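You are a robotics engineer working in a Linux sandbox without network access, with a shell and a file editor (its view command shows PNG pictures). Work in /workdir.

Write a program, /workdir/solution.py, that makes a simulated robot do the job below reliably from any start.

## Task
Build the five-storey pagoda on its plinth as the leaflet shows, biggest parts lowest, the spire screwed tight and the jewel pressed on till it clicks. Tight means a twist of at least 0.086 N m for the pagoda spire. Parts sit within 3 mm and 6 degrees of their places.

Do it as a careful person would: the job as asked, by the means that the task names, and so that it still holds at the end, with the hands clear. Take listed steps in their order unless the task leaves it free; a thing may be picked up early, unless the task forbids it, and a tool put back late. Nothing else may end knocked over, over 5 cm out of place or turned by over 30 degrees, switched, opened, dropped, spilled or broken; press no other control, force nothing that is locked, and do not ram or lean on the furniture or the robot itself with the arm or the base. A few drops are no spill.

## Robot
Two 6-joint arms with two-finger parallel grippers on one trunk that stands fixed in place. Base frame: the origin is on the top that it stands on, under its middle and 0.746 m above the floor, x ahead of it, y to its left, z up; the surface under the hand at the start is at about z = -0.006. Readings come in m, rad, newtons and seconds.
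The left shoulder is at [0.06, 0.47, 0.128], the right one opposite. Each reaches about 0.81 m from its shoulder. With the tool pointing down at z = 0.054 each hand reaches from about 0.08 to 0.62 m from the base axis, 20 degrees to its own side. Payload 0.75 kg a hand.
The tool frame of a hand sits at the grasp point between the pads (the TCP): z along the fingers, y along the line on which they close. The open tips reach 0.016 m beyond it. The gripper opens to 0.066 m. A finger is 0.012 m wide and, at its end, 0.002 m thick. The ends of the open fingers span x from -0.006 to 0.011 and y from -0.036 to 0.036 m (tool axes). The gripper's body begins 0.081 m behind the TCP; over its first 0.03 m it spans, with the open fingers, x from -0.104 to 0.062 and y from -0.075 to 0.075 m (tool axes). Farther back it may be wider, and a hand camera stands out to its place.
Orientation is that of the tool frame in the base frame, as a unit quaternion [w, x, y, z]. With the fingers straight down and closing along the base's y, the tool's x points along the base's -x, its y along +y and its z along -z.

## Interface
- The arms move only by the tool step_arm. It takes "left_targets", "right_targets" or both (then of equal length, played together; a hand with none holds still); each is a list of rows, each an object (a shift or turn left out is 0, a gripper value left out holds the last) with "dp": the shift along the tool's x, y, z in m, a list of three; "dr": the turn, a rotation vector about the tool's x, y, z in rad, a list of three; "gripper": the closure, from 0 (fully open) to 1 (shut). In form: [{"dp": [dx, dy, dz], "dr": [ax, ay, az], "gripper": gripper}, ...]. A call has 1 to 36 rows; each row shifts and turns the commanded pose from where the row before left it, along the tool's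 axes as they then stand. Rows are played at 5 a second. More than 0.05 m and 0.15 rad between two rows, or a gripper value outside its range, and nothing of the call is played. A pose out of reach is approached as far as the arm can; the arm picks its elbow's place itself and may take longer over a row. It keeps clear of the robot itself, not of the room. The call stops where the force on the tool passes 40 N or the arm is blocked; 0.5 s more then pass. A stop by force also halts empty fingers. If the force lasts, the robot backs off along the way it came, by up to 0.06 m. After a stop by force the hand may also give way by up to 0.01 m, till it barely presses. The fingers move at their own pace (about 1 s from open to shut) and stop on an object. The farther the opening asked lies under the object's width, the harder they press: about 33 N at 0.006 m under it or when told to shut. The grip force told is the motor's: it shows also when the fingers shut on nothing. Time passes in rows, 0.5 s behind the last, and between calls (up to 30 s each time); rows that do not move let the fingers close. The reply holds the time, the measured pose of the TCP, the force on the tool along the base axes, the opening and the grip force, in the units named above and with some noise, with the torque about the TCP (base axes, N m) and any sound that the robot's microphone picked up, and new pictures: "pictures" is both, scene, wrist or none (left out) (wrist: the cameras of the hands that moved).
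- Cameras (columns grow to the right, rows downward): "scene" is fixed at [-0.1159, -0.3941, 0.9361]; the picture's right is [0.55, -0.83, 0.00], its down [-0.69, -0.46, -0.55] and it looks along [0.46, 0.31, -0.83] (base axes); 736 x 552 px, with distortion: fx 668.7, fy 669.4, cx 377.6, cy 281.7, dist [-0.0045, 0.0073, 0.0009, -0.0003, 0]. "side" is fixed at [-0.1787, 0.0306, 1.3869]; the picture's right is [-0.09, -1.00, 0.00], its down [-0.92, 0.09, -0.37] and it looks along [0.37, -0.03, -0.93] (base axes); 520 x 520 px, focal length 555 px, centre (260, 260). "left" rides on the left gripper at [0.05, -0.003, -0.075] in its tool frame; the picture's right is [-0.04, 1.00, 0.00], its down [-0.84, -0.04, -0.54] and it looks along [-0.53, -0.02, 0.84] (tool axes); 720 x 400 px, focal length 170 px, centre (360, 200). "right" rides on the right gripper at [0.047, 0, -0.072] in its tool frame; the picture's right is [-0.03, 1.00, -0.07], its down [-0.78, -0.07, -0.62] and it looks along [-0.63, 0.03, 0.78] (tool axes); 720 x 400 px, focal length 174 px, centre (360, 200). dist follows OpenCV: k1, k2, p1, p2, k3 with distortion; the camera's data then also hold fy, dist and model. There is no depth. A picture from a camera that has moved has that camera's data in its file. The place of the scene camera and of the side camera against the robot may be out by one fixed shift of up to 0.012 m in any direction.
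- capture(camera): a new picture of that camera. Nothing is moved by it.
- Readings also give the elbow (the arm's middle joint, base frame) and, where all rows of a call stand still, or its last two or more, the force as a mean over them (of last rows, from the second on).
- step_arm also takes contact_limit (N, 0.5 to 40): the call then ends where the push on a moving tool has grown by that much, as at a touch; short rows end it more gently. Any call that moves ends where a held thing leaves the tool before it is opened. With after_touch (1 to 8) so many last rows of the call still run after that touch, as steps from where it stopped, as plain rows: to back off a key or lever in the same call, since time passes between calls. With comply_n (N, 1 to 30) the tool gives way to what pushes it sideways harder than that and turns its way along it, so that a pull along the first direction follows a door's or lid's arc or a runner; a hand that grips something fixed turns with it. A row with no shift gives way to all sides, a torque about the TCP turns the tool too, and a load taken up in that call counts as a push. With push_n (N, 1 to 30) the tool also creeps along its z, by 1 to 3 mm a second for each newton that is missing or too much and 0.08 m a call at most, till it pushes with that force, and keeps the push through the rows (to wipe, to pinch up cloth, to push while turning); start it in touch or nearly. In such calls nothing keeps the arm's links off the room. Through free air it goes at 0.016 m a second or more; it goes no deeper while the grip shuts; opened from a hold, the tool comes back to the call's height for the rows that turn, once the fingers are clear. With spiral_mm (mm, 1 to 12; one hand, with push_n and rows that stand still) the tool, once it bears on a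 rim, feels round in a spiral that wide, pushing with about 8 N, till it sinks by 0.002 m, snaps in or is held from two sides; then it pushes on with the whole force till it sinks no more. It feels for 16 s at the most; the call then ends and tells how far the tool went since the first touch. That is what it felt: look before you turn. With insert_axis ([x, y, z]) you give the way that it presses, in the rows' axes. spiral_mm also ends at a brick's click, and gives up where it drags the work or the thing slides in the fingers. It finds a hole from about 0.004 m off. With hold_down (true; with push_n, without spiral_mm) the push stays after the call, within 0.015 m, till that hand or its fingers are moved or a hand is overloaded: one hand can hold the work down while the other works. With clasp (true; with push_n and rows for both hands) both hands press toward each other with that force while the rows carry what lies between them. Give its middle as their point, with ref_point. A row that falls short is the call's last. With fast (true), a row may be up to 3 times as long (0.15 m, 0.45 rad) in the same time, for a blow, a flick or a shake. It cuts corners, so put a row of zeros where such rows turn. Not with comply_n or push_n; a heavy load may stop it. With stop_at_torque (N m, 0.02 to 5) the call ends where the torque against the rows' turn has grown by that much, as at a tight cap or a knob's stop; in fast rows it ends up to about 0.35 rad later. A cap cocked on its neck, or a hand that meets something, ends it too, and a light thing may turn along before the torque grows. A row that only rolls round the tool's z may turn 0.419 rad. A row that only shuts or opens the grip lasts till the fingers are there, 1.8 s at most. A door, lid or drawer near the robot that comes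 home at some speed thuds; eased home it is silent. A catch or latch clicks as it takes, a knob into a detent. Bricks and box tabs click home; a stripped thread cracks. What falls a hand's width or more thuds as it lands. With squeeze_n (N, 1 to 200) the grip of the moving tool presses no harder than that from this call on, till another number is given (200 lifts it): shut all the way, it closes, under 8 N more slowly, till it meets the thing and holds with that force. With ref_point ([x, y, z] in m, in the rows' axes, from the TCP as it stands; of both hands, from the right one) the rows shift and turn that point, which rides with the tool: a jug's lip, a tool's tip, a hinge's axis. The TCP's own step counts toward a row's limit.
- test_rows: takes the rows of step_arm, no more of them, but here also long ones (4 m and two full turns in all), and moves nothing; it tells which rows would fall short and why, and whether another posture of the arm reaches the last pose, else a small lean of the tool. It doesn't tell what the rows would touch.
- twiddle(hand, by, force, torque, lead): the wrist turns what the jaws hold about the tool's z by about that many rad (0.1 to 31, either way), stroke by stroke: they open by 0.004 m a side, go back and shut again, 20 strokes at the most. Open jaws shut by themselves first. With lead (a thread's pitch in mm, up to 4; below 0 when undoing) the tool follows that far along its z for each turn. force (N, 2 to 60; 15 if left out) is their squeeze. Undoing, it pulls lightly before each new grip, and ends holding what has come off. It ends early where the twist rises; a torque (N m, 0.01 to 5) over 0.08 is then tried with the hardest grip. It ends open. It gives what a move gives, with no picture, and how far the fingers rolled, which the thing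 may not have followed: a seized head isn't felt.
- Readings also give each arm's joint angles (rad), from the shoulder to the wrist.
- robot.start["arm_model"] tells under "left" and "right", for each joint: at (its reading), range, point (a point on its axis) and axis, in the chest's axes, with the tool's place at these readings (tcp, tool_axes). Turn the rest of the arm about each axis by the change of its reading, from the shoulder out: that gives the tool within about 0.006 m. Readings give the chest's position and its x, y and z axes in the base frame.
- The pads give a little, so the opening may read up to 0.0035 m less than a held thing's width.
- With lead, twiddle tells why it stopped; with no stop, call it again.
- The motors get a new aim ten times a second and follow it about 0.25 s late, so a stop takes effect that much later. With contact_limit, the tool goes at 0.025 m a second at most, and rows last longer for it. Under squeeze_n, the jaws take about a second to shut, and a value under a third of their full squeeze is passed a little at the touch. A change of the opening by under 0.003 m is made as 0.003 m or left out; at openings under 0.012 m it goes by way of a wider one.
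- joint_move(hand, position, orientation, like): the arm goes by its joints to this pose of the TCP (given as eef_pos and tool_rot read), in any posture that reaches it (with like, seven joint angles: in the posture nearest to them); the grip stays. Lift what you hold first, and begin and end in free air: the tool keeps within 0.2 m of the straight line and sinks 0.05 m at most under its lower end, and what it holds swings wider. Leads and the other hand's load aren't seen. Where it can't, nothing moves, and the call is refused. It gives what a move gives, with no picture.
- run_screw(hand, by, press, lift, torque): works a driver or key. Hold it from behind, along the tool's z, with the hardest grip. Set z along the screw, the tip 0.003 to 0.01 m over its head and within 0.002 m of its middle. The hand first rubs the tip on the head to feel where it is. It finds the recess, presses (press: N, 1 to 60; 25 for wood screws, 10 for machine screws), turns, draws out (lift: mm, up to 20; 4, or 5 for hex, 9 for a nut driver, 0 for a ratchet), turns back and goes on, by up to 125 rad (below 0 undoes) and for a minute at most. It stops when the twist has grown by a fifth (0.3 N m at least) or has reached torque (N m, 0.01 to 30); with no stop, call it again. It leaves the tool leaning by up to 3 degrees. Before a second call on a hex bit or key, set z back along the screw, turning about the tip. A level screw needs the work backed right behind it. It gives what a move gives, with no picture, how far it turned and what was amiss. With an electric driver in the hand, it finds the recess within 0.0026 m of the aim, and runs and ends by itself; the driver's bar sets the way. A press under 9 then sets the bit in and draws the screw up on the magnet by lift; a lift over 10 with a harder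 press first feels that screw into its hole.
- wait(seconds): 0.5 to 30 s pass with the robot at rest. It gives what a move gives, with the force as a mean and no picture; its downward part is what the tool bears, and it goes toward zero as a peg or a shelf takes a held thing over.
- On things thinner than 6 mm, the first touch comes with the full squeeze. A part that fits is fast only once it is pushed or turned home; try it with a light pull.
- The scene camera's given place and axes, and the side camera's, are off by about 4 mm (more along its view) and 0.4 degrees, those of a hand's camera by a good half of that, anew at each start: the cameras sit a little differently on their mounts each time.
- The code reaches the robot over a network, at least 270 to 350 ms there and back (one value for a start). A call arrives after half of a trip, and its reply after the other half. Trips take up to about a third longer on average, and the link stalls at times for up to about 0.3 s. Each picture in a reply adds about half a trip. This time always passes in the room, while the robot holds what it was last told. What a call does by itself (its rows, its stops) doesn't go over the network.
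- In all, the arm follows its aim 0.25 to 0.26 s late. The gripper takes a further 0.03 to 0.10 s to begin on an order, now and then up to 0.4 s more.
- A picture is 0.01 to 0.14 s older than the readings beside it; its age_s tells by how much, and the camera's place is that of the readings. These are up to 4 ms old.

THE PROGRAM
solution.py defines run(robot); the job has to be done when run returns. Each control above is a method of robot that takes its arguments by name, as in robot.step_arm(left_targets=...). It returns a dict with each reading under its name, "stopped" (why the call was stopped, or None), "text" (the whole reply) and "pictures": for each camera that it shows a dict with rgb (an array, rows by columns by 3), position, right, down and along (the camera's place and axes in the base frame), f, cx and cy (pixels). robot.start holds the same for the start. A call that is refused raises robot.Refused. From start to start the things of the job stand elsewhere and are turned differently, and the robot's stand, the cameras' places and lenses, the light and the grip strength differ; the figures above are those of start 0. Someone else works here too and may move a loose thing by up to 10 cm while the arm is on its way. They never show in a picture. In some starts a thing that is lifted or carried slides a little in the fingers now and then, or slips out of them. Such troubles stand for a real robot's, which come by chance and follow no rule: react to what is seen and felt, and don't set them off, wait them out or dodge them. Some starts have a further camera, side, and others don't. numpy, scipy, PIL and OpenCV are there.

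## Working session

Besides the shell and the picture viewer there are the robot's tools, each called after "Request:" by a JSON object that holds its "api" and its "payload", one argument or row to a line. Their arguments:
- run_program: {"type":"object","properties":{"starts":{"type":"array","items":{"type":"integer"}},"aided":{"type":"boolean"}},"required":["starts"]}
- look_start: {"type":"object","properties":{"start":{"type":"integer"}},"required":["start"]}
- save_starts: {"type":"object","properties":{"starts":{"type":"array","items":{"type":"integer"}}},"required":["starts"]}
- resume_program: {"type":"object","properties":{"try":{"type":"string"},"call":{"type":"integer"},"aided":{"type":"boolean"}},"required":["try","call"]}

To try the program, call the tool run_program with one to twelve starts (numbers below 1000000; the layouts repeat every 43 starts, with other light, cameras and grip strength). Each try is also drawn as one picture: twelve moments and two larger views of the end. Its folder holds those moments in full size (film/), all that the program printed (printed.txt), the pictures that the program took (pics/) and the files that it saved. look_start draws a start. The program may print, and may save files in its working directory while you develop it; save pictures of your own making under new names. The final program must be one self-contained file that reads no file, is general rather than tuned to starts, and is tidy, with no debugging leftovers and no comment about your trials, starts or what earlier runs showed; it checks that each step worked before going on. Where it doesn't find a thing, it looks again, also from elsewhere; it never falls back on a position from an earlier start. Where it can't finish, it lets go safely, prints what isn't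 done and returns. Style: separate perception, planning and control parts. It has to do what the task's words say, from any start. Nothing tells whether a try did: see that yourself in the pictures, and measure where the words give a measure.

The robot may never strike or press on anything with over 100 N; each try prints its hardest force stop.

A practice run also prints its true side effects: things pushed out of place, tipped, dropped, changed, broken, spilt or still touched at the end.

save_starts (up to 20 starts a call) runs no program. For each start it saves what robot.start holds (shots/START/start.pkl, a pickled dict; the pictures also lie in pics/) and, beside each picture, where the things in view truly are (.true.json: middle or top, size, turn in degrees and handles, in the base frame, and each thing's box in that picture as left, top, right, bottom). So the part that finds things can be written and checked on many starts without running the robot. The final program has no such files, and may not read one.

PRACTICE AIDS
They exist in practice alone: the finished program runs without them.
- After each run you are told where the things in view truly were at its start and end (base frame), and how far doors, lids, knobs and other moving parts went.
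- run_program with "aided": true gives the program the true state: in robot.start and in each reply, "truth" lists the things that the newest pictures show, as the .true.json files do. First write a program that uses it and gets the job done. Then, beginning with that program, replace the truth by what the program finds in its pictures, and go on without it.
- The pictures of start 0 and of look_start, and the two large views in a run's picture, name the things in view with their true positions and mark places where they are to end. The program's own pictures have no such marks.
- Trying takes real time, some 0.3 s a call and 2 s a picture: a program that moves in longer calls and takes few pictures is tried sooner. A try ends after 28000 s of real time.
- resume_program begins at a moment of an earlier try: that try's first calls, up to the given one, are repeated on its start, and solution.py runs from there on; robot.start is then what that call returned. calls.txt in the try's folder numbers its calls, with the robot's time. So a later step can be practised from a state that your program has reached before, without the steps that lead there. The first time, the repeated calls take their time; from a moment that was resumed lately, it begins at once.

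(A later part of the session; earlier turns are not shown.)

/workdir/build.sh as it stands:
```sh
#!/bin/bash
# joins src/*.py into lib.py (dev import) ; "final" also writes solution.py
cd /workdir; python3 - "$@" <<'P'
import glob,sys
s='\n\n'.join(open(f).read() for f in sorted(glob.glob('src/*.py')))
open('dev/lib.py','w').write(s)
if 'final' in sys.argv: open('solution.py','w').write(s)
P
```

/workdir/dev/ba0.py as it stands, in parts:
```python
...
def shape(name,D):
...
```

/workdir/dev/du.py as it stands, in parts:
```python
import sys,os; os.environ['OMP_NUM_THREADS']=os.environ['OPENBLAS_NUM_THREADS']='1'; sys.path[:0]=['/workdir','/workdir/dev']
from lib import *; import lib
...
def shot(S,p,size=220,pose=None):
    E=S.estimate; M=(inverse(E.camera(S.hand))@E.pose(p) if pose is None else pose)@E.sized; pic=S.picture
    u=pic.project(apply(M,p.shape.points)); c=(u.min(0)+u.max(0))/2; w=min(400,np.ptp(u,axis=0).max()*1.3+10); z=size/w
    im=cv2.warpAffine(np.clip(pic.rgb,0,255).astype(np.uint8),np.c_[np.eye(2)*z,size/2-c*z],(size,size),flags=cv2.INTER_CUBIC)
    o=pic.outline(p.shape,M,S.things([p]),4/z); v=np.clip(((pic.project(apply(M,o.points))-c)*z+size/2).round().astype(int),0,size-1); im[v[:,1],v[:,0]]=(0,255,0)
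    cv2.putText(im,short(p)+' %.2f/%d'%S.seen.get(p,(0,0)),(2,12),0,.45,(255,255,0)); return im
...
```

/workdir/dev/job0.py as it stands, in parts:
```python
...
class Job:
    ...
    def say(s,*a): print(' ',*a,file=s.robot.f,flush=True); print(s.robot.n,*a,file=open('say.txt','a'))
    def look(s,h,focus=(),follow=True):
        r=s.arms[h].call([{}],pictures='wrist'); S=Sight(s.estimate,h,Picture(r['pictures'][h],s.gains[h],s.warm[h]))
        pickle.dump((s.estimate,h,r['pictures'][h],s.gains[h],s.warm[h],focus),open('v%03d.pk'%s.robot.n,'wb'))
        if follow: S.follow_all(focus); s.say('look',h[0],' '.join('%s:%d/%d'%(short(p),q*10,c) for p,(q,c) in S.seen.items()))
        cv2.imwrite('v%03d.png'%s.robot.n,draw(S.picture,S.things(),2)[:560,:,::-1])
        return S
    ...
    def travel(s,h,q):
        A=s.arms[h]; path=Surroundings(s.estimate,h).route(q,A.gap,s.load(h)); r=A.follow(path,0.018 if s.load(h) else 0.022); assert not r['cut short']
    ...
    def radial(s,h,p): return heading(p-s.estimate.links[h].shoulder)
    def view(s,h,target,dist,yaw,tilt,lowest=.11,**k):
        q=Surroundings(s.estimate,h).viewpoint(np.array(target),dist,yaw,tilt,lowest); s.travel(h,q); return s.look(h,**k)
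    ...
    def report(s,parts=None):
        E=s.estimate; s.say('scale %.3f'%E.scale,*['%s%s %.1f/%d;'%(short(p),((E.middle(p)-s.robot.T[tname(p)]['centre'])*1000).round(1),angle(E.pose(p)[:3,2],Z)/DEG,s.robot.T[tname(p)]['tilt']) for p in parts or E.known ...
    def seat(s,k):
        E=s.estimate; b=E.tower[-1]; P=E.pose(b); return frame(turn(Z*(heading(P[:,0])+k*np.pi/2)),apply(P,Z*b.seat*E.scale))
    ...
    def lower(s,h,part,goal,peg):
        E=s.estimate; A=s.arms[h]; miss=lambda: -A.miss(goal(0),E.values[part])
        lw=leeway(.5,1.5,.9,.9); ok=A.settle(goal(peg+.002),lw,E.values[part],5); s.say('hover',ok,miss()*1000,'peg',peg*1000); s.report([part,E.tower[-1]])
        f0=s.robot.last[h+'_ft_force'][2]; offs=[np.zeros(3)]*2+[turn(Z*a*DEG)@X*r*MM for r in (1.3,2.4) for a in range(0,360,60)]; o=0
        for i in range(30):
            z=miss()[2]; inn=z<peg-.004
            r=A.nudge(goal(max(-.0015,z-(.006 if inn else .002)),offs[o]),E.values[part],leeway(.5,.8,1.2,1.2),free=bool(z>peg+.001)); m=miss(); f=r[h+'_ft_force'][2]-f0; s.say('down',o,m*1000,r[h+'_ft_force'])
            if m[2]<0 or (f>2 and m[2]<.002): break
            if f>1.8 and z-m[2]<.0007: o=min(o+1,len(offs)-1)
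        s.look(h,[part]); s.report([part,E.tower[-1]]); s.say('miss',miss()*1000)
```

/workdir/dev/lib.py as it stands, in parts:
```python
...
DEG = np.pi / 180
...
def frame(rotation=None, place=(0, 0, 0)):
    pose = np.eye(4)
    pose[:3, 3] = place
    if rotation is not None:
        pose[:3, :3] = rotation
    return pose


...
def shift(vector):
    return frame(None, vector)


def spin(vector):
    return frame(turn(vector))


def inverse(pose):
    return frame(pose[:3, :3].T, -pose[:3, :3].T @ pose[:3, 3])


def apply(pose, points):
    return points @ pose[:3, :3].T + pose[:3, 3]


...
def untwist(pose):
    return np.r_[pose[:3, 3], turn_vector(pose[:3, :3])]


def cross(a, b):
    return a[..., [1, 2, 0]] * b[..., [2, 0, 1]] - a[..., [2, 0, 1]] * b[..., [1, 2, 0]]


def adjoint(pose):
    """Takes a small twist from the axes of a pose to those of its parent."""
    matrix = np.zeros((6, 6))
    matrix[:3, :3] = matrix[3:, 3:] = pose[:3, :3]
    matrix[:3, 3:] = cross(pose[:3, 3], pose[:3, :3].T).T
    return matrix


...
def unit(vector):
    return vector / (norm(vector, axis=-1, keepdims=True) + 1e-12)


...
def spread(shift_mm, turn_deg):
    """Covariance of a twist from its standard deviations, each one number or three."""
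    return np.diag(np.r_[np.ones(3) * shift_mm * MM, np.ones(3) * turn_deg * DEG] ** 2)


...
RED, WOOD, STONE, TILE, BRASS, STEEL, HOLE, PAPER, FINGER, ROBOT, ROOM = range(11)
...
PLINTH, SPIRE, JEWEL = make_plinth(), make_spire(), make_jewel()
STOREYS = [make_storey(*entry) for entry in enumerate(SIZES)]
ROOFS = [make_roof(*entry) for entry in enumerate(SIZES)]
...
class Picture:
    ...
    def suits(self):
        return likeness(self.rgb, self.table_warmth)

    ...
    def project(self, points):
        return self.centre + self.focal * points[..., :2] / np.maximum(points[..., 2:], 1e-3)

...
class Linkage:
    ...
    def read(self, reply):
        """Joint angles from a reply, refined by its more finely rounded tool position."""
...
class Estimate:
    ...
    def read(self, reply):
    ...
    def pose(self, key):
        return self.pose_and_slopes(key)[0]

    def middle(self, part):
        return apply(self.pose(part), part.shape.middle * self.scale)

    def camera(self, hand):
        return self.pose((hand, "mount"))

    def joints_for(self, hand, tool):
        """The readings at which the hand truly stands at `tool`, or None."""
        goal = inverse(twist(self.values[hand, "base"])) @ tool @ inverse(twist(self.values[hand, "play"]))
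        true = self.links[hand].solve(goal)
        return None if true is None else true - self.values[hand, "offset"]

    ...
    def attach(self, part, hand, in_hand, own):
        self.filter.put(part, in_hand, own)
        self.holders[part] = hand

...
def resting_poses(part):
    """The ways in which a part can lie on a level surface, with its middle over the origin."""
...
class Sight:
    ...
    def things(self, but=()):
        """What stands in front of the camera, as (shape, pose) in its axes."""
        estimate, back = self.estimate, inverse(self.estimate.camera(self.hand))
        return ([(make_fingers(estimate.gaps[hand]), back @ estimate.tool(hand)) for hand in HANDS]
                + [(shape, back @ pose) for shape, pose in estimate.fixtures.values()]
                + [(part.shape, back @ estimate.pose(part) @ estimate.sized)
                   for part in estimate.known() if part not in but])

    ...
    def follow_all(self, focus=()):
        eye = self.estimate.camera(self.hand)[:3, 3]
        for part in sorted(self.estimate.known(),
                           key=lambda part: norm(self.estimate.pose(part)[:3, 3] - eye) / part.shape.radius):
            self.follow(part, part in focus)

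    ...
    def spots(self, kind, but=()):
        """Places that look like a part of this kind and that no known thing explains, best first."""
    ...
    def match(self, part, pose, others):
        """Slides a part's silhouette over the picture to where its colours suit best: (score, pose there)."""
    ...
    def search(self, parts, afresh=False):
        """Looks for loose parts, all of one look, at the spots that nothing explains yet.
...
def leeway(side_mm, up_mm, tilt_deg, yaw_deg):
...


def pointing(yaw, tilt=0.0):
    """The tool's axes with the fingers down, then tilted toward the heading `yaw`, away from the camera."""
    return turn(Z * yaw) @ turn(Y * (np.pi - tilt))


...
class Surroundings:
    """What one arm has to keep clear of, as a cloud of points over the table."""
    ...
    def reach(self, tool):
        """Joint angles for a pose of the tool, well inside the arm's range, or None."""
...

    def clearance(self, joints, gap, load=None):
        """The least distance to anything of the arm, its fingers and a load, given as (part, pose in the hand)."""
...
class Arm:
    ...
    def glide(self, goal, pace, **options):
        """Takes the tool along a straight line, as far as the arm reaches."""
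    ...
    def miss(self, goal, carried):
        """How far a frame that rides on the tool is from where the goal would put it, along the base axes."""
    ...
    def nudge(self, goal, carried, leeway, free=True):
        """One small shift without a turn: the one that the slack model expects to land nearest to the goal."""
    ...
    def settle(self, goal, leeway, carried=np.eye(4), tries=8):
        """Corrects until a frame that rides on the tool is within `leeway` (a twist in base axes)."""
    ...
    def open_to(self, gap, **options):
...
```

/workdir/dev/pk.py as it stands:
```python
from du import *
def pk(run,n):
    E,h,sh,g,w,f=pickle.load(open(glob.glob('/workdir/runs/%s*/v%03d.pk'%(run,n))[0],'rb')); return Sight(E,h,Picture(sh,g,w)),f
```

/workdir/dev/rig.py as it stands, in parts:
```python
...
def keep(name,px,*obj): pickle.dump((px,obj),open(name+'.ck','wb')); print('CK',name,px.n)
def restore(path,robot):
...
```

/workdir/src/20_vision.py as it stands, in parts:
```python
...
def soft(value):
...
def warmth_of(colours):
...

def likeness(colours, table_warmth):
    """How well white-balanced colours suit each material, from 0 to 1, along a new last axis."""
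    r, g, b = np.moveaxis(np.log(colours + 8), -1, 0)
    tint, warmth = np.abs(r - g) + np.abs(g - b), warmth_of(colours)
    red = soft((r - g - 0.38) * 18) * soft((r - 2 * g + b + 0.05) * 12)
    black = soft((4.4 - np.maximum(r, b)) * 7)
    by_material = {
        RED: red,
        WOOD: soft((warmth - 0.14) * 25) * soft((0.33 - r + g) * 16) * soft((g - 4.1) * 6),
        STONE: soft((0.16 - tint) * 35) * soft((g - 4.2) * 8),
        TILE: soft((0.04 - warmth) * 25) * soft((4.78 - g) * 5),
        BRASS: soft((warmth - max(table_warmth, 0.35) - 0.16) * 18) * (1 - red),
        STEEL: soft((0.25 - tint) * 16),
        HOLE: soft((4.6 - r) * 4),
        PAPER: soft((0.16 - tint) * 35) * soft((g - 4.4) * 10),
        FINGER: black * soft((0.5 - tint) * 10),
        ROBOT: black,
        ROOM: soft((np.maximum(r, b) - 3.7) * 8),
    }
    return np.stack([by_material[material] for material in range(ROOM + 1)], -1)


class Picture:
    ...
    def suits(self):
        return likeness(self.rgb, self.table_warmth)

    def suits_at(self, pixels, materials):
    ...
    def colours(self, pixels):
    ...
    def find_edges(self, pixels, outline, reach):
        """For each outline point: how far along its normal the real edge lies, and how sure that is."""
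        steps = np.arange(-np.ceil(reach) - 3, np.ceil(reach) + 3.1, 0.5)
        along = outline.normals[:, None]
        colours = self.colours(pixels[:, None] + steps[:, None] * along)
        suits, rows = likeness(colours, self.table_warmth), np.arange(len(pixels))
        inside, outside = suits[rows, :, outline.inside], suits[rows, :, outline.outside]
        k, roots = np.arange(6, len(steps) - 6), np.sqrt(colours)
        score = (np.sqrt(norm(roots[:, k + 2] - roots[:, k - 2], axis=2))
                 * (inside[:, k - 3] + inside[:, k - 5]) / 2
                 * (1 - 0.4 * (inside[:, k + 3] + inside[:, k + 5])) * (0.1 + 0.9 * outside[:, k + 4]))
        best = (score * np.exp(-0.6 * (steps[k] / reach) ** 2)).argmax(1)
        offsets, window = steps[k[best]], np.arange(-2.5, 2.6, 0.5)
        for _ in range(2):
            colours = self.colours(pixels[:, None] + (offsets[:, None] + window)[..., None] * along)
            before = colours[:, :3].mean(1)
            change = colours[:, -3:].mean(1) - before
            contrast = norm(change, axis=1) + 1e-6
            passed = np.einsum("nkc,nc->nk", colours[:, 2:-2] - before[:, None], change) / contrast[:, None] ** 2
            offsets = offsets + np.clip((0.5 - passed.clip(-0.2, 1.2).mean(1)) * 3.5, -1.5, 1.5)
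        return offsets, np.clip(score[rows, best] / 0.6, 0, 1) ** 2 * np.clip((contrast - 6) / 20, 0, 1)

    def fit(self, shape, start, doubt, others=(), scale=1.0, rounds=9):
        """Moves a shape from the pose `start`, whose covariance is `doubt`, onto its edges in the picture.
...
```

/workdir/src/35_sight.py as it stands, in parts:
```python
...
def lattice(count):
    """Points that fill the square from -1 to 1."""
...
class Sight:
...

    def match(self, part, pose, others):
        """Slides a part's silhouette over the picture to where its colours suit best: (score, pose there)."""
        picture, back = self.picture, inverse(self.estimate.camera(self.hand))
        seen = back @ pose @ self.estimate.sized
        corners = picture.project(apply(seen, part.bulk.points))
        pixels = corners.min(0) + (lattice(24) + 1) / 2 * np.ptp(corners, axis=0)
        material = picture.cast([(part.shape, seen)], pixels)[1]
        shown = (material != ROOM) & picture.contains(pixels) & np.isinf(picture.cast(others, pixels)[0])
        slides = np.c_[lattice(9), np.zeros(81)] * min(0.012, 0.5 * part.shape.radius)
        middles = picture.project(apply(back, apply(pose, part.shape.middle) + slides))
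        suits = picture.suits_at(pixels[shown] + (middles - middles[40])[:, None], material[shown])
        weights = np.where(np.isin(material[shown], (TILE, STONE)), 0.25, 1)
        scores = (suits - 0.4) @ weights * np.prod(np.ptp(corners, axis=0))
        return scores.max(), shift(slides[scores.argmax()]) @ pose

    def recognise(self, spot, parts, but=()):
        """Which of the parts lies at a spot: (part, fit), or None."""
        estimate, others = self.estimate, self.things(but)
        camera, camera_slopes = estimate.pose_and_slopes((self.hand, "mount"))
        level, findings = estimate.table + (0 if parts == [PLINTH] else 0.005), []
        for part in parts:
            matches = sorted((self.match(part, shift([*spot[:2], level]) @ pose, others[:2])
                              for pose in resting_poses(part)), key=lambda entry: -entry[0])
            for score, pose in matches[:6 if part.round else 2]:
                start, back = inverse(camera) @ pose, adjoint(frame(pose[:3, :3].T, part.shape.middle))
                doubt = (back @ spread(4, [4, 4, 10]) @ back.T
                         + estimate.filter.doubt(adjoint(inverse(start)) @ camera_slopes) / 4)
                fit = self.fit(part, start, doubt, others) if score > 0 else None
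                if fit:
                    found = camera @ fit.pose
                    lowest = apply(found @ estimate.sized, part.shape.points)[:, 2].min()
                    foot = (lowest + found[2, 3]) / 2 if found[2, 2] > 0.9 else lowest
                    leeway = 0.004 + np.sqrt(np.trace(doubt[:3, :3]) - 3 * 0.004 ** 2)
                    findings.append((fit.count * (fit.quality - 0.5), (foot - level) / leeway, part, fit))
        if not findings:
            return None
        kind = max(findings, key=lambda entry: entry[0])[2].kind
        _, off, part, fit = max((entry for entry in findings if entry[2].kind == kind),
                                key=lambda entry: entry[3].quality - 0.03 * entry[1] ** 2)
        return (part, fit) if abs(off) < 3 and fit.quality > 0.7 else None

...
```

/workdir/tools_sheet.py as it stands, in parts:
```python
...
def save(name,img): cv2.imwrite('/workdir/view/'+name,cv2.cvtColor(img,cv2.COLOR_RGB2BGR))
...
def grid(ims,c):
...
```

```bash
cd /workdir; grep -v "look\|scale\|^[0-9]* (" runs/015_start0/say.txt | cut -c1-130 | head -150
```

```text
104 PLAN big storey right 2 0
111 at grip True [ 0.71 -0.43 -0.02 -5.26 -7.64 -3.17]
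112 gap 19.599999999999998 20.862543084625052 33.2
114 in hand [-0.67  0.52 -0.03 -2.13 -4.75  6.97] [-0.75  0.   -0.06  0.   -8.62  0.  ] 19.599999999999998
122 hover True [ 0.06 -0.4  11.65 -5.82 -2.55  3.73] peg 8.783402309075386
123 down 0 [ 0.71  0.45 10.48 -1.51 -5.2   3.57] [2.5, 4.0, 0.0]
124 down 0 [ 0.26 -0.15  8.59 -2.53 -4.49  3.71] [2.9, 3.5, -0.2]
125 down 0 [-0.24 -0.4   5.31 -0.41 -3.47  2.7 ] [3.1, 5.4, -0.8]
126 down 0 [-0.4  -0.45  2.81  1.22 -4.44  2.94] [2.5, 3.9, 1.1]
127 down 0 [-0.08  0.25  0.43  6.08 -7.25  3.08] [1.9, 2.5, 6.3]
128 miss [-0.13  0.17  0.61  3.58 -5.86  2.22]
132 PLAN big roof left 2 15
142 at grip True [-0.66 -0.27 -0.09  2.35  1.17 -8.11]
143 gap 45.199999999999996 46.08095945508835 32.7
145 in hand [  0.97   0.02   0.06 -11.88   8.01   5.5 ] [ 0.61  0.   -0.06  0.    1.76  0.  ] 45.199999999999996
156 hover True [ 0.34 -0.11 29.5   1.82 -2.81  1.91] peg 27.269350492409195
157 down 0 [ 0.16  0.41 27.36  4.83 -1.32  2.34] [1.7, -3.5, 1.0]
158 down 0 [ 0.49 -0.35 27.49  1.56 -2.88  2.72] [0.5, -1.6, 0.4]
159 down 0 [ 0.49 -0.35 27.49  1.56 -2.88  2.72] [1.3, -3.7, -0.1]
160 down 0 [ 0.49 -0.35 27.49  1.56 -2.88  2.72] [0.6, -2.3, 0.4]
161 down 0 [ 0.49 -0.35 27.49  1.56 -2.88  2.72] [1.7, -3.2, 1.1]
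162 down 0 [ 0.49 -0.35 27.49  1.56 -2.88  2.72] [0.5, -2.1, 1.2]
163 down 0 [ 0.49 -0.35 27.49  1.56 -2.88  2.72] [1.3, -2.2, 0.4]
164 down 0 [ 0.49 -0.35 27.49  1.56 -2.88  2.72] [-1.5, 2.7, -2.0]
165 down 0 [ 0.49 -0.15 26.88  2.8  -2.43  2.97] [1.4, -2.8, 1.2]
166 down 0 [ 0.44 -0.14 26.85  2.82 -2.06  3.02] [-0.1, -0.2, 0.0]
167 down 0 [ 0.44 -0.07 25.82  3.32 -1.78  3.39] [1.2, -3.6, 0.7]
168 down 0 [ 0.19  0.11 24.71  4.89 -1.16  3.11] [-1.0, 1.9, 0.2]
169 down 0 [ 0.37 -0.3  24.33  3.2  -1.7   3.7 ] [0.2, -3.7, 1.1]
170 down 0 [ 0.37 -0.3  24.33  3.2  -1.7   3.7 ] [1.6, -3.3, 1.3]
171 down 0 [ 0.14 -0.16 23.99  3.97 -1.21  3.55] [2.0, -3.2, 0.5]
172 down 0 [ 0.14 -0.16 23.99  3.97 -1.21  3.55] [1.3, -3.4, 1.1]
173 down 0 [ 0.14 -0.16 23.99  3.97 -1.21  3.55] [-0.3, 0.4, -0.4]
174 down 0 [ 0.14 -0.16 23.99  3.97 -1.21  3.55] [-0.4, 0.3, -0.2]
175 down 0 [ 0.19  0.05 22.36  5.32 -0.84  3.87] [-0.3, 2.4, -1.2]
176 down 0 [ 0.35  0.11 16.96  6.89  0.29  6.24] [1.6, -1.2, 1.1]
177 down 0 [ 0.53 -0.44 14.04  5.36 -1.37  3.63] [2.2, -3.4, 1.0]
178 down 0 [ 0.57 -0.95 11.34  3.47 -0.36  4.29] [2.0, -3.5, 1.5]
179 down 0 [ 0.56 -0.93  9.11  3.88 -0.13  5.06] [1.3, -3.8, 1.3]
180 down 0 [ 0.41 -0.68  6.32  5.76  1.01  5.92] [1.2, -3.3, 1.5]
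181 down 0 [ 0.47 -0.56  4.65  6.09  0.59  4.59] [2.5, -3.9, 0.8]
182 down 0 [ 0.41 -0.53  1.25  6.61  0.37  4.  ] [1.7, -3.8, -0.1]
183 down 0 [ 0.41 -0.53  1.25  6.61  0.37  4.  ] [0.6, -3.4, 0.4]
184 down 0 [ 0.41 -0.53  1.25  6.61  0.37  4.  ] [1.8, -2.2, -0.7]
185 down 0 [ 0.73 -0.7   0.92  5.35 -0.35  4.78] [0.4, -2.2, -0.3]
186 down 0 [ 0.35 -0.18  0.78  7.93  1.02  4.12] [-1.7, 2.0, -2.1]
187 miss [0.03 0.41 0.82 8.22 0.68 6.16]
192 PLAN medium storey right 1 0
199 at grip True [ 0.42 -0.45 -0.24  0.67 -3.16 -1.61]
200 gap 16.400000000000002 17.64448169938638 32.8
202 in hand [-0.33  0.43  0.13 -9.09  8.57  2.71] [-0.25  0.    0.25  0.   -3.2   0.  ] 16.400000000000002
213 hover True [-0.37  0.15  9.91 -0.63 -6.14 -1.76] peg 8.796513457765776
214 down 0 [ 0.22  0.77  8.96  2.84 -8.3  -2.04] [1.7, 3.8, 0.3]
215 down 0 [-0.03  0.21  7.43  1.12 -7.57 -2.02] [2.3, 2.9, 1.9]
216 down 0 [-0.19 -0.13  4.35  1.37 -7.85 -3.67] [2.1, 4.1, -0.4]
217 down 0 [ -0.16   0.35   0.85   8.14 -11.6   -3.35] [1.6, 2.2, 6.1]
218 miss [  0.1    0.15   1.02   4.54 -12.    -2.66]
222 PLAN medium roof left 3 30
231 at grip True [ 0.57  0.25  0.44 -3.18 -0.29  7.33]
232 gap 39.6 40.59978482794809 32.9
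234 in hand [-0.37  0.01 -0.65 -7.15 -1.76 -1.36] [-0.02  0.   -0.49  0.   -3.16  0.  ] 39.6
244 hover True [ 0.33 -0.3  29.54  3.43  0.25 -0.47] peg 27.26423696929728
245 down 0 [-0.09  0.1  28.1   3.06  1.14 -0.49] [2.2, -6.1, 1.3]
246 down 0 [-0.07  0.19 25.69  3.63  0.32 -1.09] [2.9, -4.8, 0.4]
247 down 0 [-0.22  0.84 23.33  3.19  0.62  1.66] [3.1, -5.7, 0.6]
248 down 0 [-0.51  0.59 18.94  1.38  0.68  0.11] [2.6, -6.2, 0.3]
249 down 0 [ 0.16  0.08 12.75 -2.45 -3.07  0.03] [1.5, -3.4, 0.7]
250 down 0 [ 0.09  0.19  7.15 -4.5  -4.01  0.19] [3.6, -2.9, 0.8]
251 down 0 [ 0.35 -0.27  2.99 -8.53 -7.62 -1.6 ] [1.5, -2.7, 0.7]
252 down 0 [  0.43  -0.62   0.9  -12.52  -6.08   2.51] [0.8, -3.3, 2.0]
253 down 0 [  0.41  -0.61   0.64 -15.54  -7.7    3.09] [1.6, -3.2, 5.5]
254 miss [  0.28  -0.55   0.3  -13.75  -6.72   3.24]
259 PLAN small storey right 1 0
266 at grip True [ 0.16  0.11  0.07  2.54 -8.26  0.4 ]
267 gap 13.2 14.41404882461269 32.7
269 in hand [ 0.57  0.38  0.27 -5.69  9.56  5.16] [-0.18  0.   -0.07  0.   -6.51  0.  ] 13.2
279 hover True [-0.04  0.36 11.48 -0.76 -2.49  1.15] peg 8.740050347818663
280 down 0 [ 0.19  0.84 10.65  1.45 -3.6   1.2 ] [2.7, 4.4, 0.9]
281 down 0 [ 0.19  0.84 10.65  1.45 -3.6   1.2 ] [1.9, 2.0, 1.1]
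282 down 0 [-0.16  0.3   7.94 -1.66 -1.87  1.34] [2.2, 3.7, 1.7]
283 down 0 [-0.22  0.32  6.   -1.98 -1.63  1.48] [3.3, 4.0, 0.8]
284 down 0 [-0.25  0.29  3.48 -2.36 -1.33  1.53] [2.3, 3.7, 0.6]
285 down 0 [-0.2   0.32  0.9   2.87 -4.46  1.34] [1.8, 4.2, 5.6]
286 miss [ 0.    0.36  0.99  4.32 -5.94 -0.24]
290 PLAN small roof left 2 30
301 at grip False [ 0.07  0.11  1.05 -1.47 -3.68  5.43]
302 gap 34.2 35.15844871896424 32.6
304 in hand [-0.58 -0.   -0.82 -0.61 -0.9  -2.77] [-0.58  0.   -0.88  0.   -3.82  0.  ] 34.2
319 hover False [ 0.4   0.41 30.1   2.41  3.25  2.62] peg 27.28897405055919
320 down 0 [ 0.74 -0.15 30.3  -0.25  1.73  3.35] [3.0, -5.1, 1.6]
321 down 0 [ 0.74 -0.15 30.3  -0.25  1.73  3.35] [3.5, -4.4, 1.8]
322 down 0 [ 0.74 -0.15 30.3  -0.25  1.73  3.35] [3.3, -5.7, 1.4]
323 down 0 [ 0.4   0.36 27.49  3.61  4.11  3.95] [2.5, -3.1, 0.5]
324 down 0 [ 1.12 -0.28 26.22  0.8   2.76  6.47] [3.6, -4.9, 1.7]
325 down 0 [ 0.91 -0.28 25.65 -0.14  1.95  5.69] [3.2, -5.6, 3.3]
326 down 1 [ 0.73 -0.17 24.18  0.2   3.29  5.05] [2.7, -4.6, 2.0]
327 down 1 [ 0.55  0.36 20.56  3.88  5.36  6.51] [3.9, -6.2, 0.2]
328 down 1 [ 0.63  0.69 13.53  3.82  4.77  6.99] [3.3, -5.3, 0.2]
329 down 1 [0.37 1.14 6.06 5.15 4.23 5.33] [3.5, -5.5, 1.0]
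330 down 1 [0.79 0.41 0.5  0.63 2.65 7.28] [3.7, -4.6, 2.0]
331 down 1 [ 0.76  0.44  0.21 -3.35 -0.01  5.38] [3.0, -4.9, 3.1]
332 miss [ 0.53  0.35  0.3  -3.35 -0.14  5.78]
337 PLAN smallest storey right 2 0
345 at grip True [ 0.65 -0.2   0.62  7.   -5.28 -4.99]
346 gap 10.0 11.186000271519514 32.9
348 in hand [-0.94  0.43 -0.68  0.66  2.03  1.29] [-0.67  0.   -0.62  0.   -4.3   0.  ] 10.0
356 hover True [ 0.34 -0.09 11.35  2.    2.09 -2.97] peg 8.782189235251591
357 down 0 [ 0.28 -0.28  9.91  1.49  2.5  -3.45] [2.8, 5.6, 1.9]
358 down 0 [ 0.36 -0.44  8.01  2.02  1.99 -3.65] [3.6, 4.8, 2.6]
359 down 0 [ 0.23  0.2   7.29  4.43  2.8  -3.39] [2.5, 4.5, 1.3]
360 down 0 [-0.15 -0.29  5.34  2.28  4.25 -3.3 ] [2.7, 3.6, 1.8]
361 down 0 [ 0.32  0.26  2.91  3.08  3.66 -3.45] [3.7, 4.0, 2.2]
362 down 0 [ 0.33  0.23  1.23 10.53 -1.33 -3.36] [1.6, 4.9, 3.4]
363 down 0 [ 0.21  0.07  1.25 18.27 -5.94 -3.37] [2.0, 4.3, 5.2]
364 miss [ 0.14  0.03  1.37 22.68 -5.66 -4.56]
369 PLAN smallest roof right 0 0
376 at grip True [ 0.33  0.1   0.34  2.96 -0.96  0.96]
377 gap 25.0 26.098142235856372 33.1
379 in hand [-0.44  0.38 -0.28  0.49 -5.    2.03] [-0.22  0.   -0.34  0.   -3.1   0.  ] 25.0
389 hover True [-0.3   0.08 32.51 -0.63  3.53  0.89] peg 29.982195710723165
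390 down 0 [ 0.16 -0.13 28.92 -0.33  3.65  4.22] [3.4, 5.9, 2.2]
391 down 0 [ 0.11 -0.61 26.88 -0.48  3.59  3.86] [3.5, 5.4, 3.3]
392 down 0 [ 0.26 -0.21 24.03 -1.    4.05  4.87] [2.8, 6.5, 2.9]
393 down 0 [-0.02 -0.89 17.64 -0.5   3.66  4.31] [3.0, 5.8, 1.6]
394 down 0 [-0.01 -0.74 11.2  -0.73  3.84  4.48] [3.2, 5.2, 2.0]
395 down 0 [ 0.4  -0.29  4.91  1.26  2.49  6.07] [2.5, 5.7, 1.3]
396 down 0 [ 0.07 -0.77  0.07  4.02  0.89  6.13] [3.3, 5.1, 2.2]
397 down 0 [ 0.07 -0.68  0.05  7.88 -1.38  6.18] [2.7, 3.9, 4.4]
398 down 0 [ 0.26 -0.44  0.04  9.33 -2.44  6.16] [2.1, 3.6, 6.1]
399 miss [ 0.16 -0.31  0.07  9.03 -2.7   3.58]
```

```bash
cd /workdir
cat >> dev/job0.py <<'P'
    def rgrip(s,part,height,tilt,depth): return shift(Z*height*s.estimate.scale)@frame(pointing(0,tilt))@shift(-np.array([.004,0,depth]))
    def level(s,part):
        P=s.estimate.pose(part); y=unit(cross(Z,P[:3,2])); return frame(np.c_[cross(y,P[:3,2]),y,P[:3,2]],P[:3,3])
P
cat > solution.py <<'P'
import sys; sys.path.insert(0,'/workdir/dev')
from job0 import *
def run(robot):
    px,s=restore('015_start0/ro4',robot); E=s.estimate; h='right'; A=s.arms[h]; part=SPIRE
    for yaw in (-50,40):
        p=E.middle(part); s.view(h,p,.15,s.radial(h,p)+yaw*DEG,0,lowest=.07,focus=[part]); s.report([part]); s.say(E.pose(part)[:3,2])
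    U=Surroundings(E,h,[part]); V=Surroundings(E,h,[part]+E.tower); best=[]
    for t,j,k in box((40,45,50,-40,-45),(0,2),np.arange(0,4,1/6)):
        g=s.rgrip(part,.028,t*DEG,.0115); a=s.level(part)@spin(Z*j*np.pi/2)@g; b=s.seat(k)@g
        if a[2,2]>-.5: continue
        qs=[U.reach(x) for x in (a,shift(Z*.05)@a,b,shift(Z*.045)@b)]
        if any(q is None for q in qs): continue
        c=min(U.clearance(qs[0],.035),V.clearance(qs[2],.066))
        if c>.003: best.append((sum(abs(q[3])*.3+abs(q[5])*.2 for q in qs)/4+.003/c,t,j,k))
    s.say(sorted(best)[:5]); _,t,j,k=min(best); g=s.rgrip(part,.028,t*DEG,.0115); at=lambda z=0: shift(Z*z)@s.level(part)@spin(Z*j*np.pi/2)@g
    A.open_to(.034); s.travel(h,E.joints_for(h,at(.05))); s.look(h,[part]); A.glide(at(.016),.008); A.settle(at(.016),leeway(1.5,3,1,1),tries=3); s.look(h,[part]); s.report([part])
    A.glide(at(.002),.004); ok=A.settle(at(),leeway(1,1,1.2,1.5),tries=5); s.say('at grip',ok,A.miss(at(),np.eye(4))*1000)
    r=A.open_to(0,squeeze_n=200); s.say('gap',A.gap*1000); E.attach(part,h,inverse(g),spread(1.5,3))
    A.glide(shift(Z*.05)@A.tool,.006); s.look(h,[part]); s.say('in hand',untwist(g@E.values[part])*1000,A.gap*1000); s.report([part])
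    b=E.tower[-1]; goal=lambda z,o=np.zeros(3): shift(Z*z+o)@s.seat(k)@inverse(E.values[part]); away=-unit(goal(0)[:3,0]*[1,1,0])
    s.travel(h,E.joints_for(h,goal(.035,away*.02))); s.look(h,[part,b]); s.say('in hand',untwist(g@E.values[part])*1000)
    A.glide(goal(.02),.005); A.settle(goal(.018),leeway(1,2,.6,.6),E.values[part],5); s.look(h,[part]); s.report([part,b]); s.say('in hand',untwist(g@E.values[part])*1000)
    keep('hover',px,s,k)
    for z in (14,12,10,8,6,4,2,0):
        r=A.nudge(goal(z*MM),E.values[part],leeway(.5,.8,1.2,1.2),free=z>11); m=-A.miss(goal(0),E.values[part])*1000; s.say('down',z,m,r[h+'_ft_force'],px.ex)
        if m[2]>z+2.5: break
    s.look(h,[part]); s.report([part,b]); keep('set',px,s,k)
P
```

```text
(no output)
```

Request:
{"api": "resume_program", "payload": {
  "try": "015_start0",
  "call": 404,
  "aided": true
}}

```text
start 0: the program crashed; ended at 921 s after 0 calls; force stops 0; side effects: none; picture: runs/016_start0/film.png
truly, at the start (base frame, m): pagoda plinth middle [0.313, -0.065, 0.008], turned -89.0 degrees; biggest pagoda storey middle [0.258, -0.268, 0.028], turned -180.0 degrees; biggest pagoda roof middle [0.491, 0.251, 0.011], turned -149.0 degrees; big pagoda storey middle [0.357, -0.465, 0.022], turned -5.0 degrees; big pagoda roof middle [0.453, 0.077, 0.011], turned 79.0 degrees; medium pagoda storey middle [0.229, -0.181, 0.025], turned -161.0 degrees; medium pagoda roof middle [0.328, 0.123, 0.011], turned 92.0 degrees; small pagoda storey middle [0.302, -0.363, 0.025], turned -31.0 degrees; small pagoda roof middle [0.342, 0.278, 0.011], turned -4.0 degrees; smallest pagoda storey middle [0.322, -0.23, 0.026], turned -98.0 degrees; smallest pagoda roof middle [0.398, -0.247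, 0.01], turned 67.0 degrees; pagoda spire middle [0.41, -0.352, 0.009], turned -177.0 degrees; spire jewel middle [0.208, -0.38, 0.01], turned 172.0 degrees; storey board middle [0.319, -0.31, 0.001], turned -99.0 degrees; roof board middle [0.404, 0.175, -0.002], turned -103.0 degrees
truly, at the end (base frame, m): pagoda plinth middle [0.313, -0.065, 0.008], turned -89.0 degrees; biggest pagoda storey middle [0.314, -0.065, 0.041], turned -88.0 degrees; biggest pagoda roof middle [0.314, -0.065, 0.051], turned -178.0 degrees; big pagoda storey middle [0.314, -0.065, 0.084], turned 92.0 degrees; big pagoda roof middle [0.314, -0.064, 0.09], turned 2.0 degrees; medium pagoda storey middle [0.314, -0.065, 0.123], turned -88.0 degrees; medium pagoda roof middle [0.314, -0.065, 0.129], turned 92.0 degrees; small pagoda storey middle [0.314, -0.065, 0.162], turned 2.0 degrees; small pagoda roof middle [0.314, -0.065, 0.167], turned -87.0 degrees; smallest pagoda storey middle [0.314, -0.065, 0.202], turned 3.0 degrees; smallest pagoda roof middle [0.314, -0.065, 0.206], turned 93.0 degrees; pagoda spire middle [0.41, -0.352, 0.009], turned -177.0 degrees; spire jewel middle [0.208, -0.38, 0.01], turned 172.0 degrees; storey board middle [0.319, -0.31, 0.001], turned -99.0 degrees; roof board middle [0.404, 0.175, -0.002], turned -103.0 degrees
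Traceback (most recent call last):
  File "solution.py", line 6, in run
    p=E.middle(part); s.view(h,p,.15,s.radial(h,p)+yaw*DEG,0,lowest=.07,focus=[part]); s.report([part]); s.say(E.pose(part)[:3,2])
  File "/workdir/dev/lib.py", line 623, in middle
    return apply(self.pose(part), part.shape.middle * self.scale)
                 ~~~~~~~~~^^^^^^
  File "/workdir/dev/lib.py", line 620, in pose
    return self.pose_and_slopes(key)[0]
           ~~~~~~~~~~~~~~~~~~~~^^^^^
  File "/workdir/dev/lib.py", line 609, in pose_and_slopes
    own, slopes = self.values[key], self.filter.select(key)
                  ~~~~~~~~~~~^^^^^
KeyError: <lib.Part object at 0x7f32b3299310>
```

```bash
cd /workdir && python3 - <<'P'
import sys; sys.path.insert(0,'dev')
from pk import *
ims=[]
for run,n in (('013',29),('013',33),('013',35)):
    S,f=pk(run,n); S.follow_all(); S.search(STOREYS+ROOFS); E=S.estimate
    print(n,S.spots('spire'),S.spots('jewel'))
    row=[]
    for p in ([.41,-.355,.014],[.208,-.383,.014]):
        c=S.picture.project(apply(inverse(E.camera(S.hand)),np.array(p))); z=4
        W=lambda a: cv2.warpAffine(np.clip(a,0,255).astype(np.uint8),np.c_[np.eye(2)*z,130-c*z],(260,260),flags=cv2.INTER_CUBIC)
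        ims+=[W(S.picture.rgb),W(np.repeat(S.picture.suits[...,BRASS,None],3,2)*255)]
    for sp in S.spots('spire')[:2]:
        others=S.things(); cam=E.camera(S.hand)
        ms=sorted((S.match(SPIRE,shift([*sp[:2],E.table+.005])@p,others[:2]) for p in resting_poses(SPIRE)),key=lambda e:-e[0])
        for sc,p in ms[:4]:
            B=adjoint(frame(p[:3,:3].T,SPIRE.shape.middle)); f=S.picture.fit(SPIRE.shape,inverse(cam)@p,B@spread(4,[4,4,10])@B.T,others,E.scale); print('  ',round(sc),p[:3,2],f and (f.quality,f.count))
save('a.png',grid(ims,4))
P
```

```text
29 [[ 0.42 -0.38  0.01]] [[ 0.42 -0.38  0.01]
 [ 0.21 -0.39  0.01]
 [ 0.41 -0.35  0.01]]
   -10768 [-0.26  0.97  0.  ] (np.float64(0.4583333333333333), np.float64(90.58333359468901))
   -11247 [ 0.26 -0.97  0.  ] (np.float64(0.45714285714285713), np.float64(88.25334502181504))
   -12408 [ 0.5  -0.87  0.  ] (np.float64(0.31343283582089554), np.float64(83.69297020299905))
   -14611 [-0. -1.  0.] (np.float64(0.3125), np.float64(100.35701683224373))
33 [[ 0.42 -0.38  0.01]] [[ 0.42 -0.38  0.01]
 [ 0.41 -0.36  0.01]]
   25485 [ 0.26 -0.97  0.  ] (np.float64(0.4675324675324675), np.float64(117.29692430263786))
   18221 [-0. -1.  0.] (np.float64(0.36363636363636365), np.float64(134.05362777444327))
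   18014 [-0.26  0.97  0.  ] (np.float64(0.47674418604651164), np.float64(131.00695441593317))
   10123 [0. 0. 1.] (np.float64(0.5), np.float64(82.67937319446811))
35 [] [[ 0.42 -0.39  0.01]]
```

View /workdir/view/a.png

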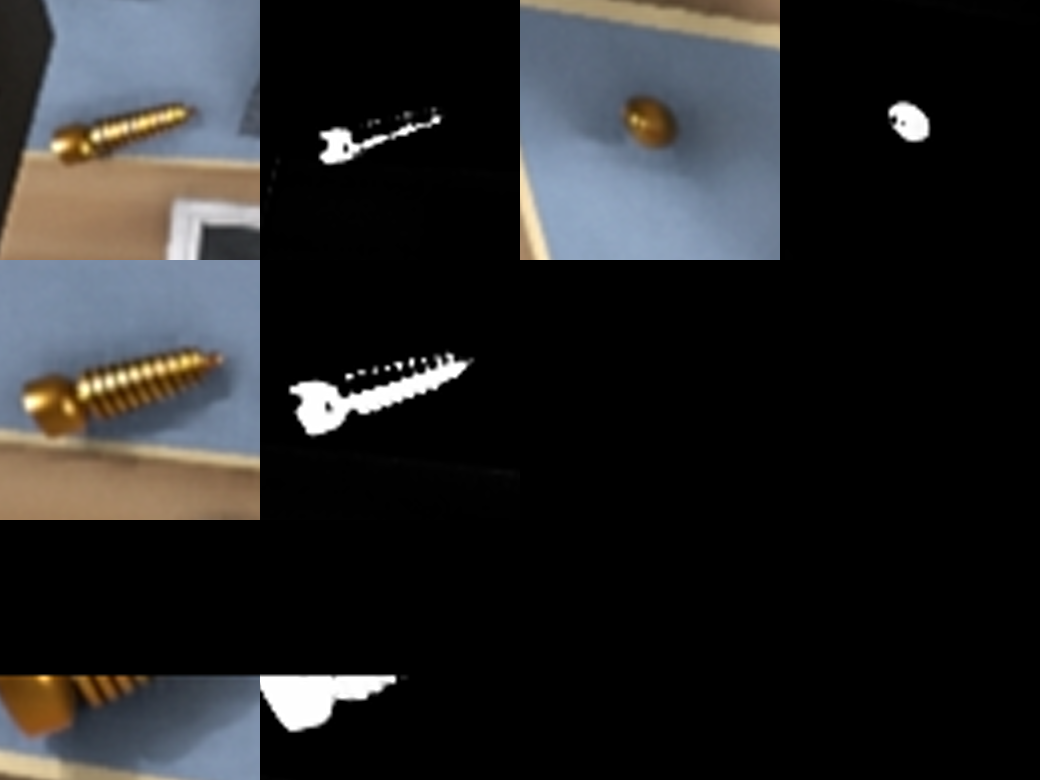

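```bash
cd /workdir && python3 - <<'P'
s=open('src/20_vision.py').read()
s=s.replace("def likeness(colours, table_warmth):","def likeness(colours, ground_warmth):")
s=s.replace('''from 0 to 1, along a new last axis."""''','''from 0 to 1, along a new last axis.
    Brass is told by being warmer than the ground behind it."""''')
s=s.replace("soft((warmth - max(table_warmth, 0.35) - 0.16) * 18)","soft((warmth - ground_warmth - 0.16) * 18)")
s=s.replace('''        return likeness(self.rgb, self.table_warmth)
''','''        suits = likeness(self.rgb, self.table_warmth)
        suits[..., BRASS] = np.maximum(suits[..., BRASS], 0.4 * suits[..., WOOD])  # its highlights are pale
        return suits
''')
s=s.replace('''        suits, rows = likeness(colours, self.table_warmth), np.arange(len(pixels))
''','''        behind = colours[:, -3:].mean(1, keepdims=True)
        ground_warmth = np.clip(warmth_of(behind) * (1 - likeness(behind, 0)[..., RED]), 0.05, self.table_warmth)
        suits, rows = likeness(colours, ground_warmth), np.arange(len(pixels))
''')
open('src/20_vision.py','w').write(s)
P
./build.sh; python3 - <<'P'
import sys; sys.path.insert(0,'dev')
from pk import *
ims=[]
for run,n in (('013',29),('013',33)):
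    S,f=pk(run,n); S.follow_all(); S.search(STOREYS+ROOFS); E=S.estimate
    for sp in S.spots('spire')[:2]:
        others=S.things(); cam=E.camera(S.hand)
        ms=sorted((S.match(SPIRE,shift([*sp[:2],E.table+.005])@p,others[:2]) for p in resting_poses(SPIRE)),key=lambda e:-e[0])
        for sc,p in ms[:4]:
            B=adjoint(frame(p[:3,:3].T,SPIRE.shape.middle)); f=S.picture.fit(SPIRE.shape,inverse(cam)@p,B@spread(4,[4,4,10])@B.T,others,E.scale); print('  ',round(sc),p[:3,2],f and (f.quality,f.count,(cam@f.pose)[:3,2],apply(cam@f.pose,SPIRE.shape.middle)*1000)); ims.append(shot(S,SPIRE,260,f.pose))
save('a.png',grid(ims,4))
P
```

```text
   12092 [ 0.5  -0.87  0.  ] (np.float64(0.5396825396825397), np.float64(76.0878312970079), array([ 0.5 , -0.86, -0.07]), array([ 425.19, -392.03,   13.08]))
   12067 [-0.26  0.97  0.  ] (np.float64(0.5405405405405406), np.float64(93.09953730565259), array([-0.28,  0.96, -0.03]), array([ 413.68, -369.11,   16.24]))
   11811 [-0.5   0.87  0.  ] (np.float64(0.5735294117647058), np.float64(84.51947086528988), array([-0.34,  0.94,  0.  ]), array([ 416.87, -374.17,   14.99]))
   10818 [-0.71  0.71  0.  ] (np.float64(0.3709677419354839), np.float64(74.5119623925535), array([-0.75,  0.66,  0.03]), array([ 428.29, -394.43,   15.15]))
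   50934 [ 0.26 -0.97  0.  ] (np.float64(0.41975308641975306), np.float64(123.390271019658), array([ 0.26, -0.96,  0.01]), array([ 409.62, -364.01,   15.5 ]))
   50182 [-0.26  0.97  0.  ] (np.float64(0.6626506024096386), np.float64(126.43694437816806), array([-0.22,  0.97,  0.04]), array([ 409.15, -361.53,   14.57]))
   43963 [-0. -1.  0.] (np.float64(0.5333333333333333), np.float64(137.10030113295335), array([ 0.07, -1.  ,  0.01]), array([ 409.27, -363.4 ,   14.32]))
   32977 [ 0.5  -0.87  0.  ] (np.float64(0.30952380952380953), np.float64(123.39302398834309), array([ 0.38, -0.92,  0.04]), array([ 419.33, -389.25,   12.7 ]))
```

View /workdir/view/a.png

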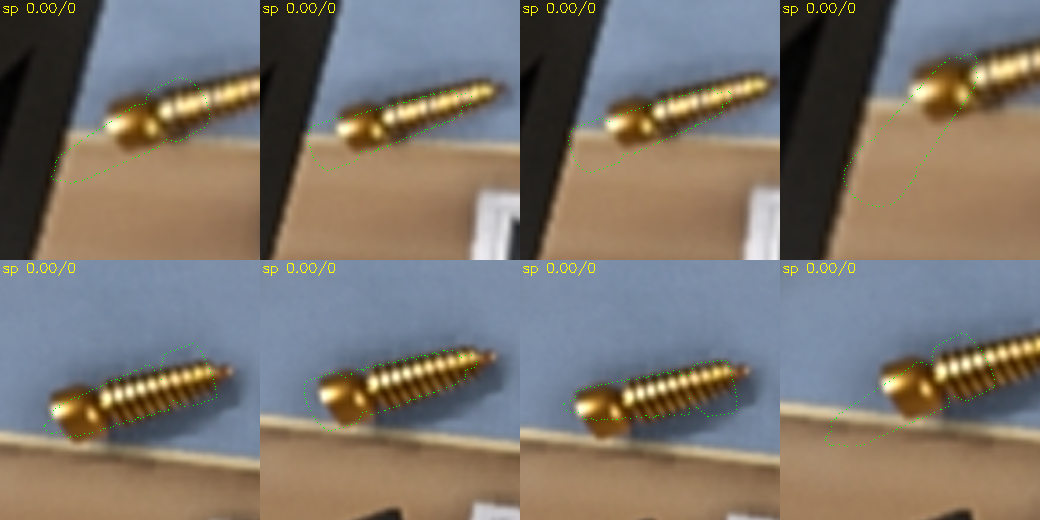

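```bash
cd /workdir && python3 - <<'P'
s=open('src/35_sight.py').read()
s=s.replace("def match(self, part, pose, others):","def match(self, part, pose, others, reach):")
s=s.replace('''        slides = np.c_[lattice(9), np.zeros(81)] * min(0.012, 0.5 * part.shape.radius)
''','''        slides = np.c_[lattice(15), np.zeros(225)] * reach
''').replace("middles[40]","middles[112]")
old=s[s.index("            matches = sorted((self.match"):s.index("                start, back = inverse(camera) @ pose")]
new='''            matches = [(0, shift([*spot[:2], level]) @ pose) for pose in resting_poses(part)]
            for reach, kept in (0.032 if part is SPIRE else 0.012, 8), (0.004, 6 if part is JEWEL else 2):
                matches = sorted((self.match(part, pose, others[:2], reach) for _, pose in matches),
                                 key=lambda entry: -entry[0])[:kept]
            for score, pose in matches:
'''
s=s.replace(old,new)
open('src/35_sight.py','w').write(s)
P
./build.sh; python3 - <<'P'
import sys; sys.path.insert(0,'dev')
from pk import *
ims=[]
for run,n in (('013',29),('013',33)):
    S,f=pk(run,n); S.follow_all(); S.search(STOREYS+ROOFS); E=S.estimate; t=time.time(); S.search([SPIRE]); S.search([JEWEL]); print(time.time()-t)
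    for p in SPIRE,JEWEL:
        if p in S.seen: print(n,p.name,S.seen[p],E.middle(p)*1000,E.pose(p)[:3,2])
P
python3 - <<'P'
s=open('/workdir/solution.py').read()
s=s.replace("    for yaw in (-50,40):","    s.view(h,[.41,-.355,.01],.17,0,0,lowest=.07).search([SPIRE],True)\n    for yaw in (-50,40):")
s=s.replace("    keep('hover',px,s,k)","    p=s.seat(0)[:3,3]+Z*.02; s.view('left',p,.15,s.radial('left',p),60*DEG,focus=[part]); s.say('in hand',untwist(g@E.values[part])*1000); s.report([part,b]); A.settle(goal(.016),leeway(.5,2,.8,.8),E.values[part],5)\n    keep('hover',px,s,k)")
s=s.replace("    s.look(h,[part]); s.report([part,b]); keep('set'","    s.look(h,[part]); s.look('left',[part]); s.report([part,b]); keep('set'")
open('/workdir/solution.py','w').write(s)
P
```

```text
0.3085756301879883
29 spire (np.float64(0.7101449275362319), np.float64(0.02048791454803196)) [ 412.63 -358.03   10.78] [-0.25  0.97  0.05]
29 jewel (np.float64(1.0), np.float64(0.009125243122368112)) [ 205.97 -383.26   12.01] [-0.02  0.05  1.  ]
0.17825579643249512
33 spire (np.float64(0.8764044943820225), np.float64(0.0004571490698657944)) [ 407.98 -355.46   13.16] [-0.22  0.97  0.01]
```

Request:
{"api": "resume_program", "payload": {
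  "try": "015_start0",
  "call": 404,
  "aided": true
}}

```text
start 0: the program ran to its end; ended at 1021 s after 37 calls; force stops 0; side effects: pagoda spire is still touched; picture: runs/017_start0/film.png
truly, at the start (base frame, m): pagoda plinth middle [0.313, -0.065, 0.008], turned -89.0 degrees; biggest pagoda storey middle [0.258, -0.268, 0.028], turned -180.0 degrees; biggest pagoda roof middle [0.491, 0.251, 0.011], turned -149.0 degrees; big pagoda storey middle [0.357, -0.465, 0.022], turned -5.0 degrees; big pagoda roof middle [0.453, 0.077, 0.011], turned 79.0 degrees; medium pagoda storey middle [0.229, -0.181, 0.025], turned -161.0 degrees; medium pagoda roof middle [0.328, 0.123, 0.011], turned 92.0 degrees; small pagoda storey middle [0.302, -0.363, 0.025], turned -31.0 degrees; small pagoda roof middle [0.342, 0.278, 0.011], turned -4.0 degrees; smallest pagoda storey middle [0.322, -0.23, 0.026], turned -98.0 degrees; smallest pagoda roof middle [0.398, -0.247, 0.01], turned 67.0 degrees; pagoda spire middle [0.41, -0.352, 0.009], turned -177.0 degrees; spire jewel middle [0.208, -0.38, 0.01], turned 172.0 degrees; storey board middle [0.319, -0.31, 0.001], turned -99.0 degrees; roof board middle [0.404, 0.175, -0.002], turned -103.0 degrees
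truly, at the end (base frame, m): pagoda plinth middle [0.313, -0.065, 0.008], turned -89.0 degrees; biggest pagoda roof middle [0.314, -0.065, 0.051], turned -178.0 degrees; big pagoda roof middle [0.314, -0.064, 0.09], turned 2.0 degrees; medium pagoda roof middle [0.314, -0.065, 0.129], turned 92.0 degrees; small pagoda roof middle [0.314, -0.065, 0.167], turned -87.0 degrees; smallest pagoda storey middle [0.314, -0.065, 0.202], turned 3.0 degrees; smallest pagoda roof middle [0.314, -0.065, 0.207], turned 93.0 degrees; pagoda spire middle [0.315, -0.066, 0.253], turned 137.0 degrees; spire jewel middle [0.208, -0.38, 0.01], turned 172.0 degrees; roof board middle [0.404, 0.175, -0.002], turned -103.0 degrees; pagoda leaflet middle [0.607, -0.155, 0.126], turned -102.0 degrees; storey board middle [0.319, -0.31, 0.001], turned -99.0 degrees
CK hover 432
CK set 441
```

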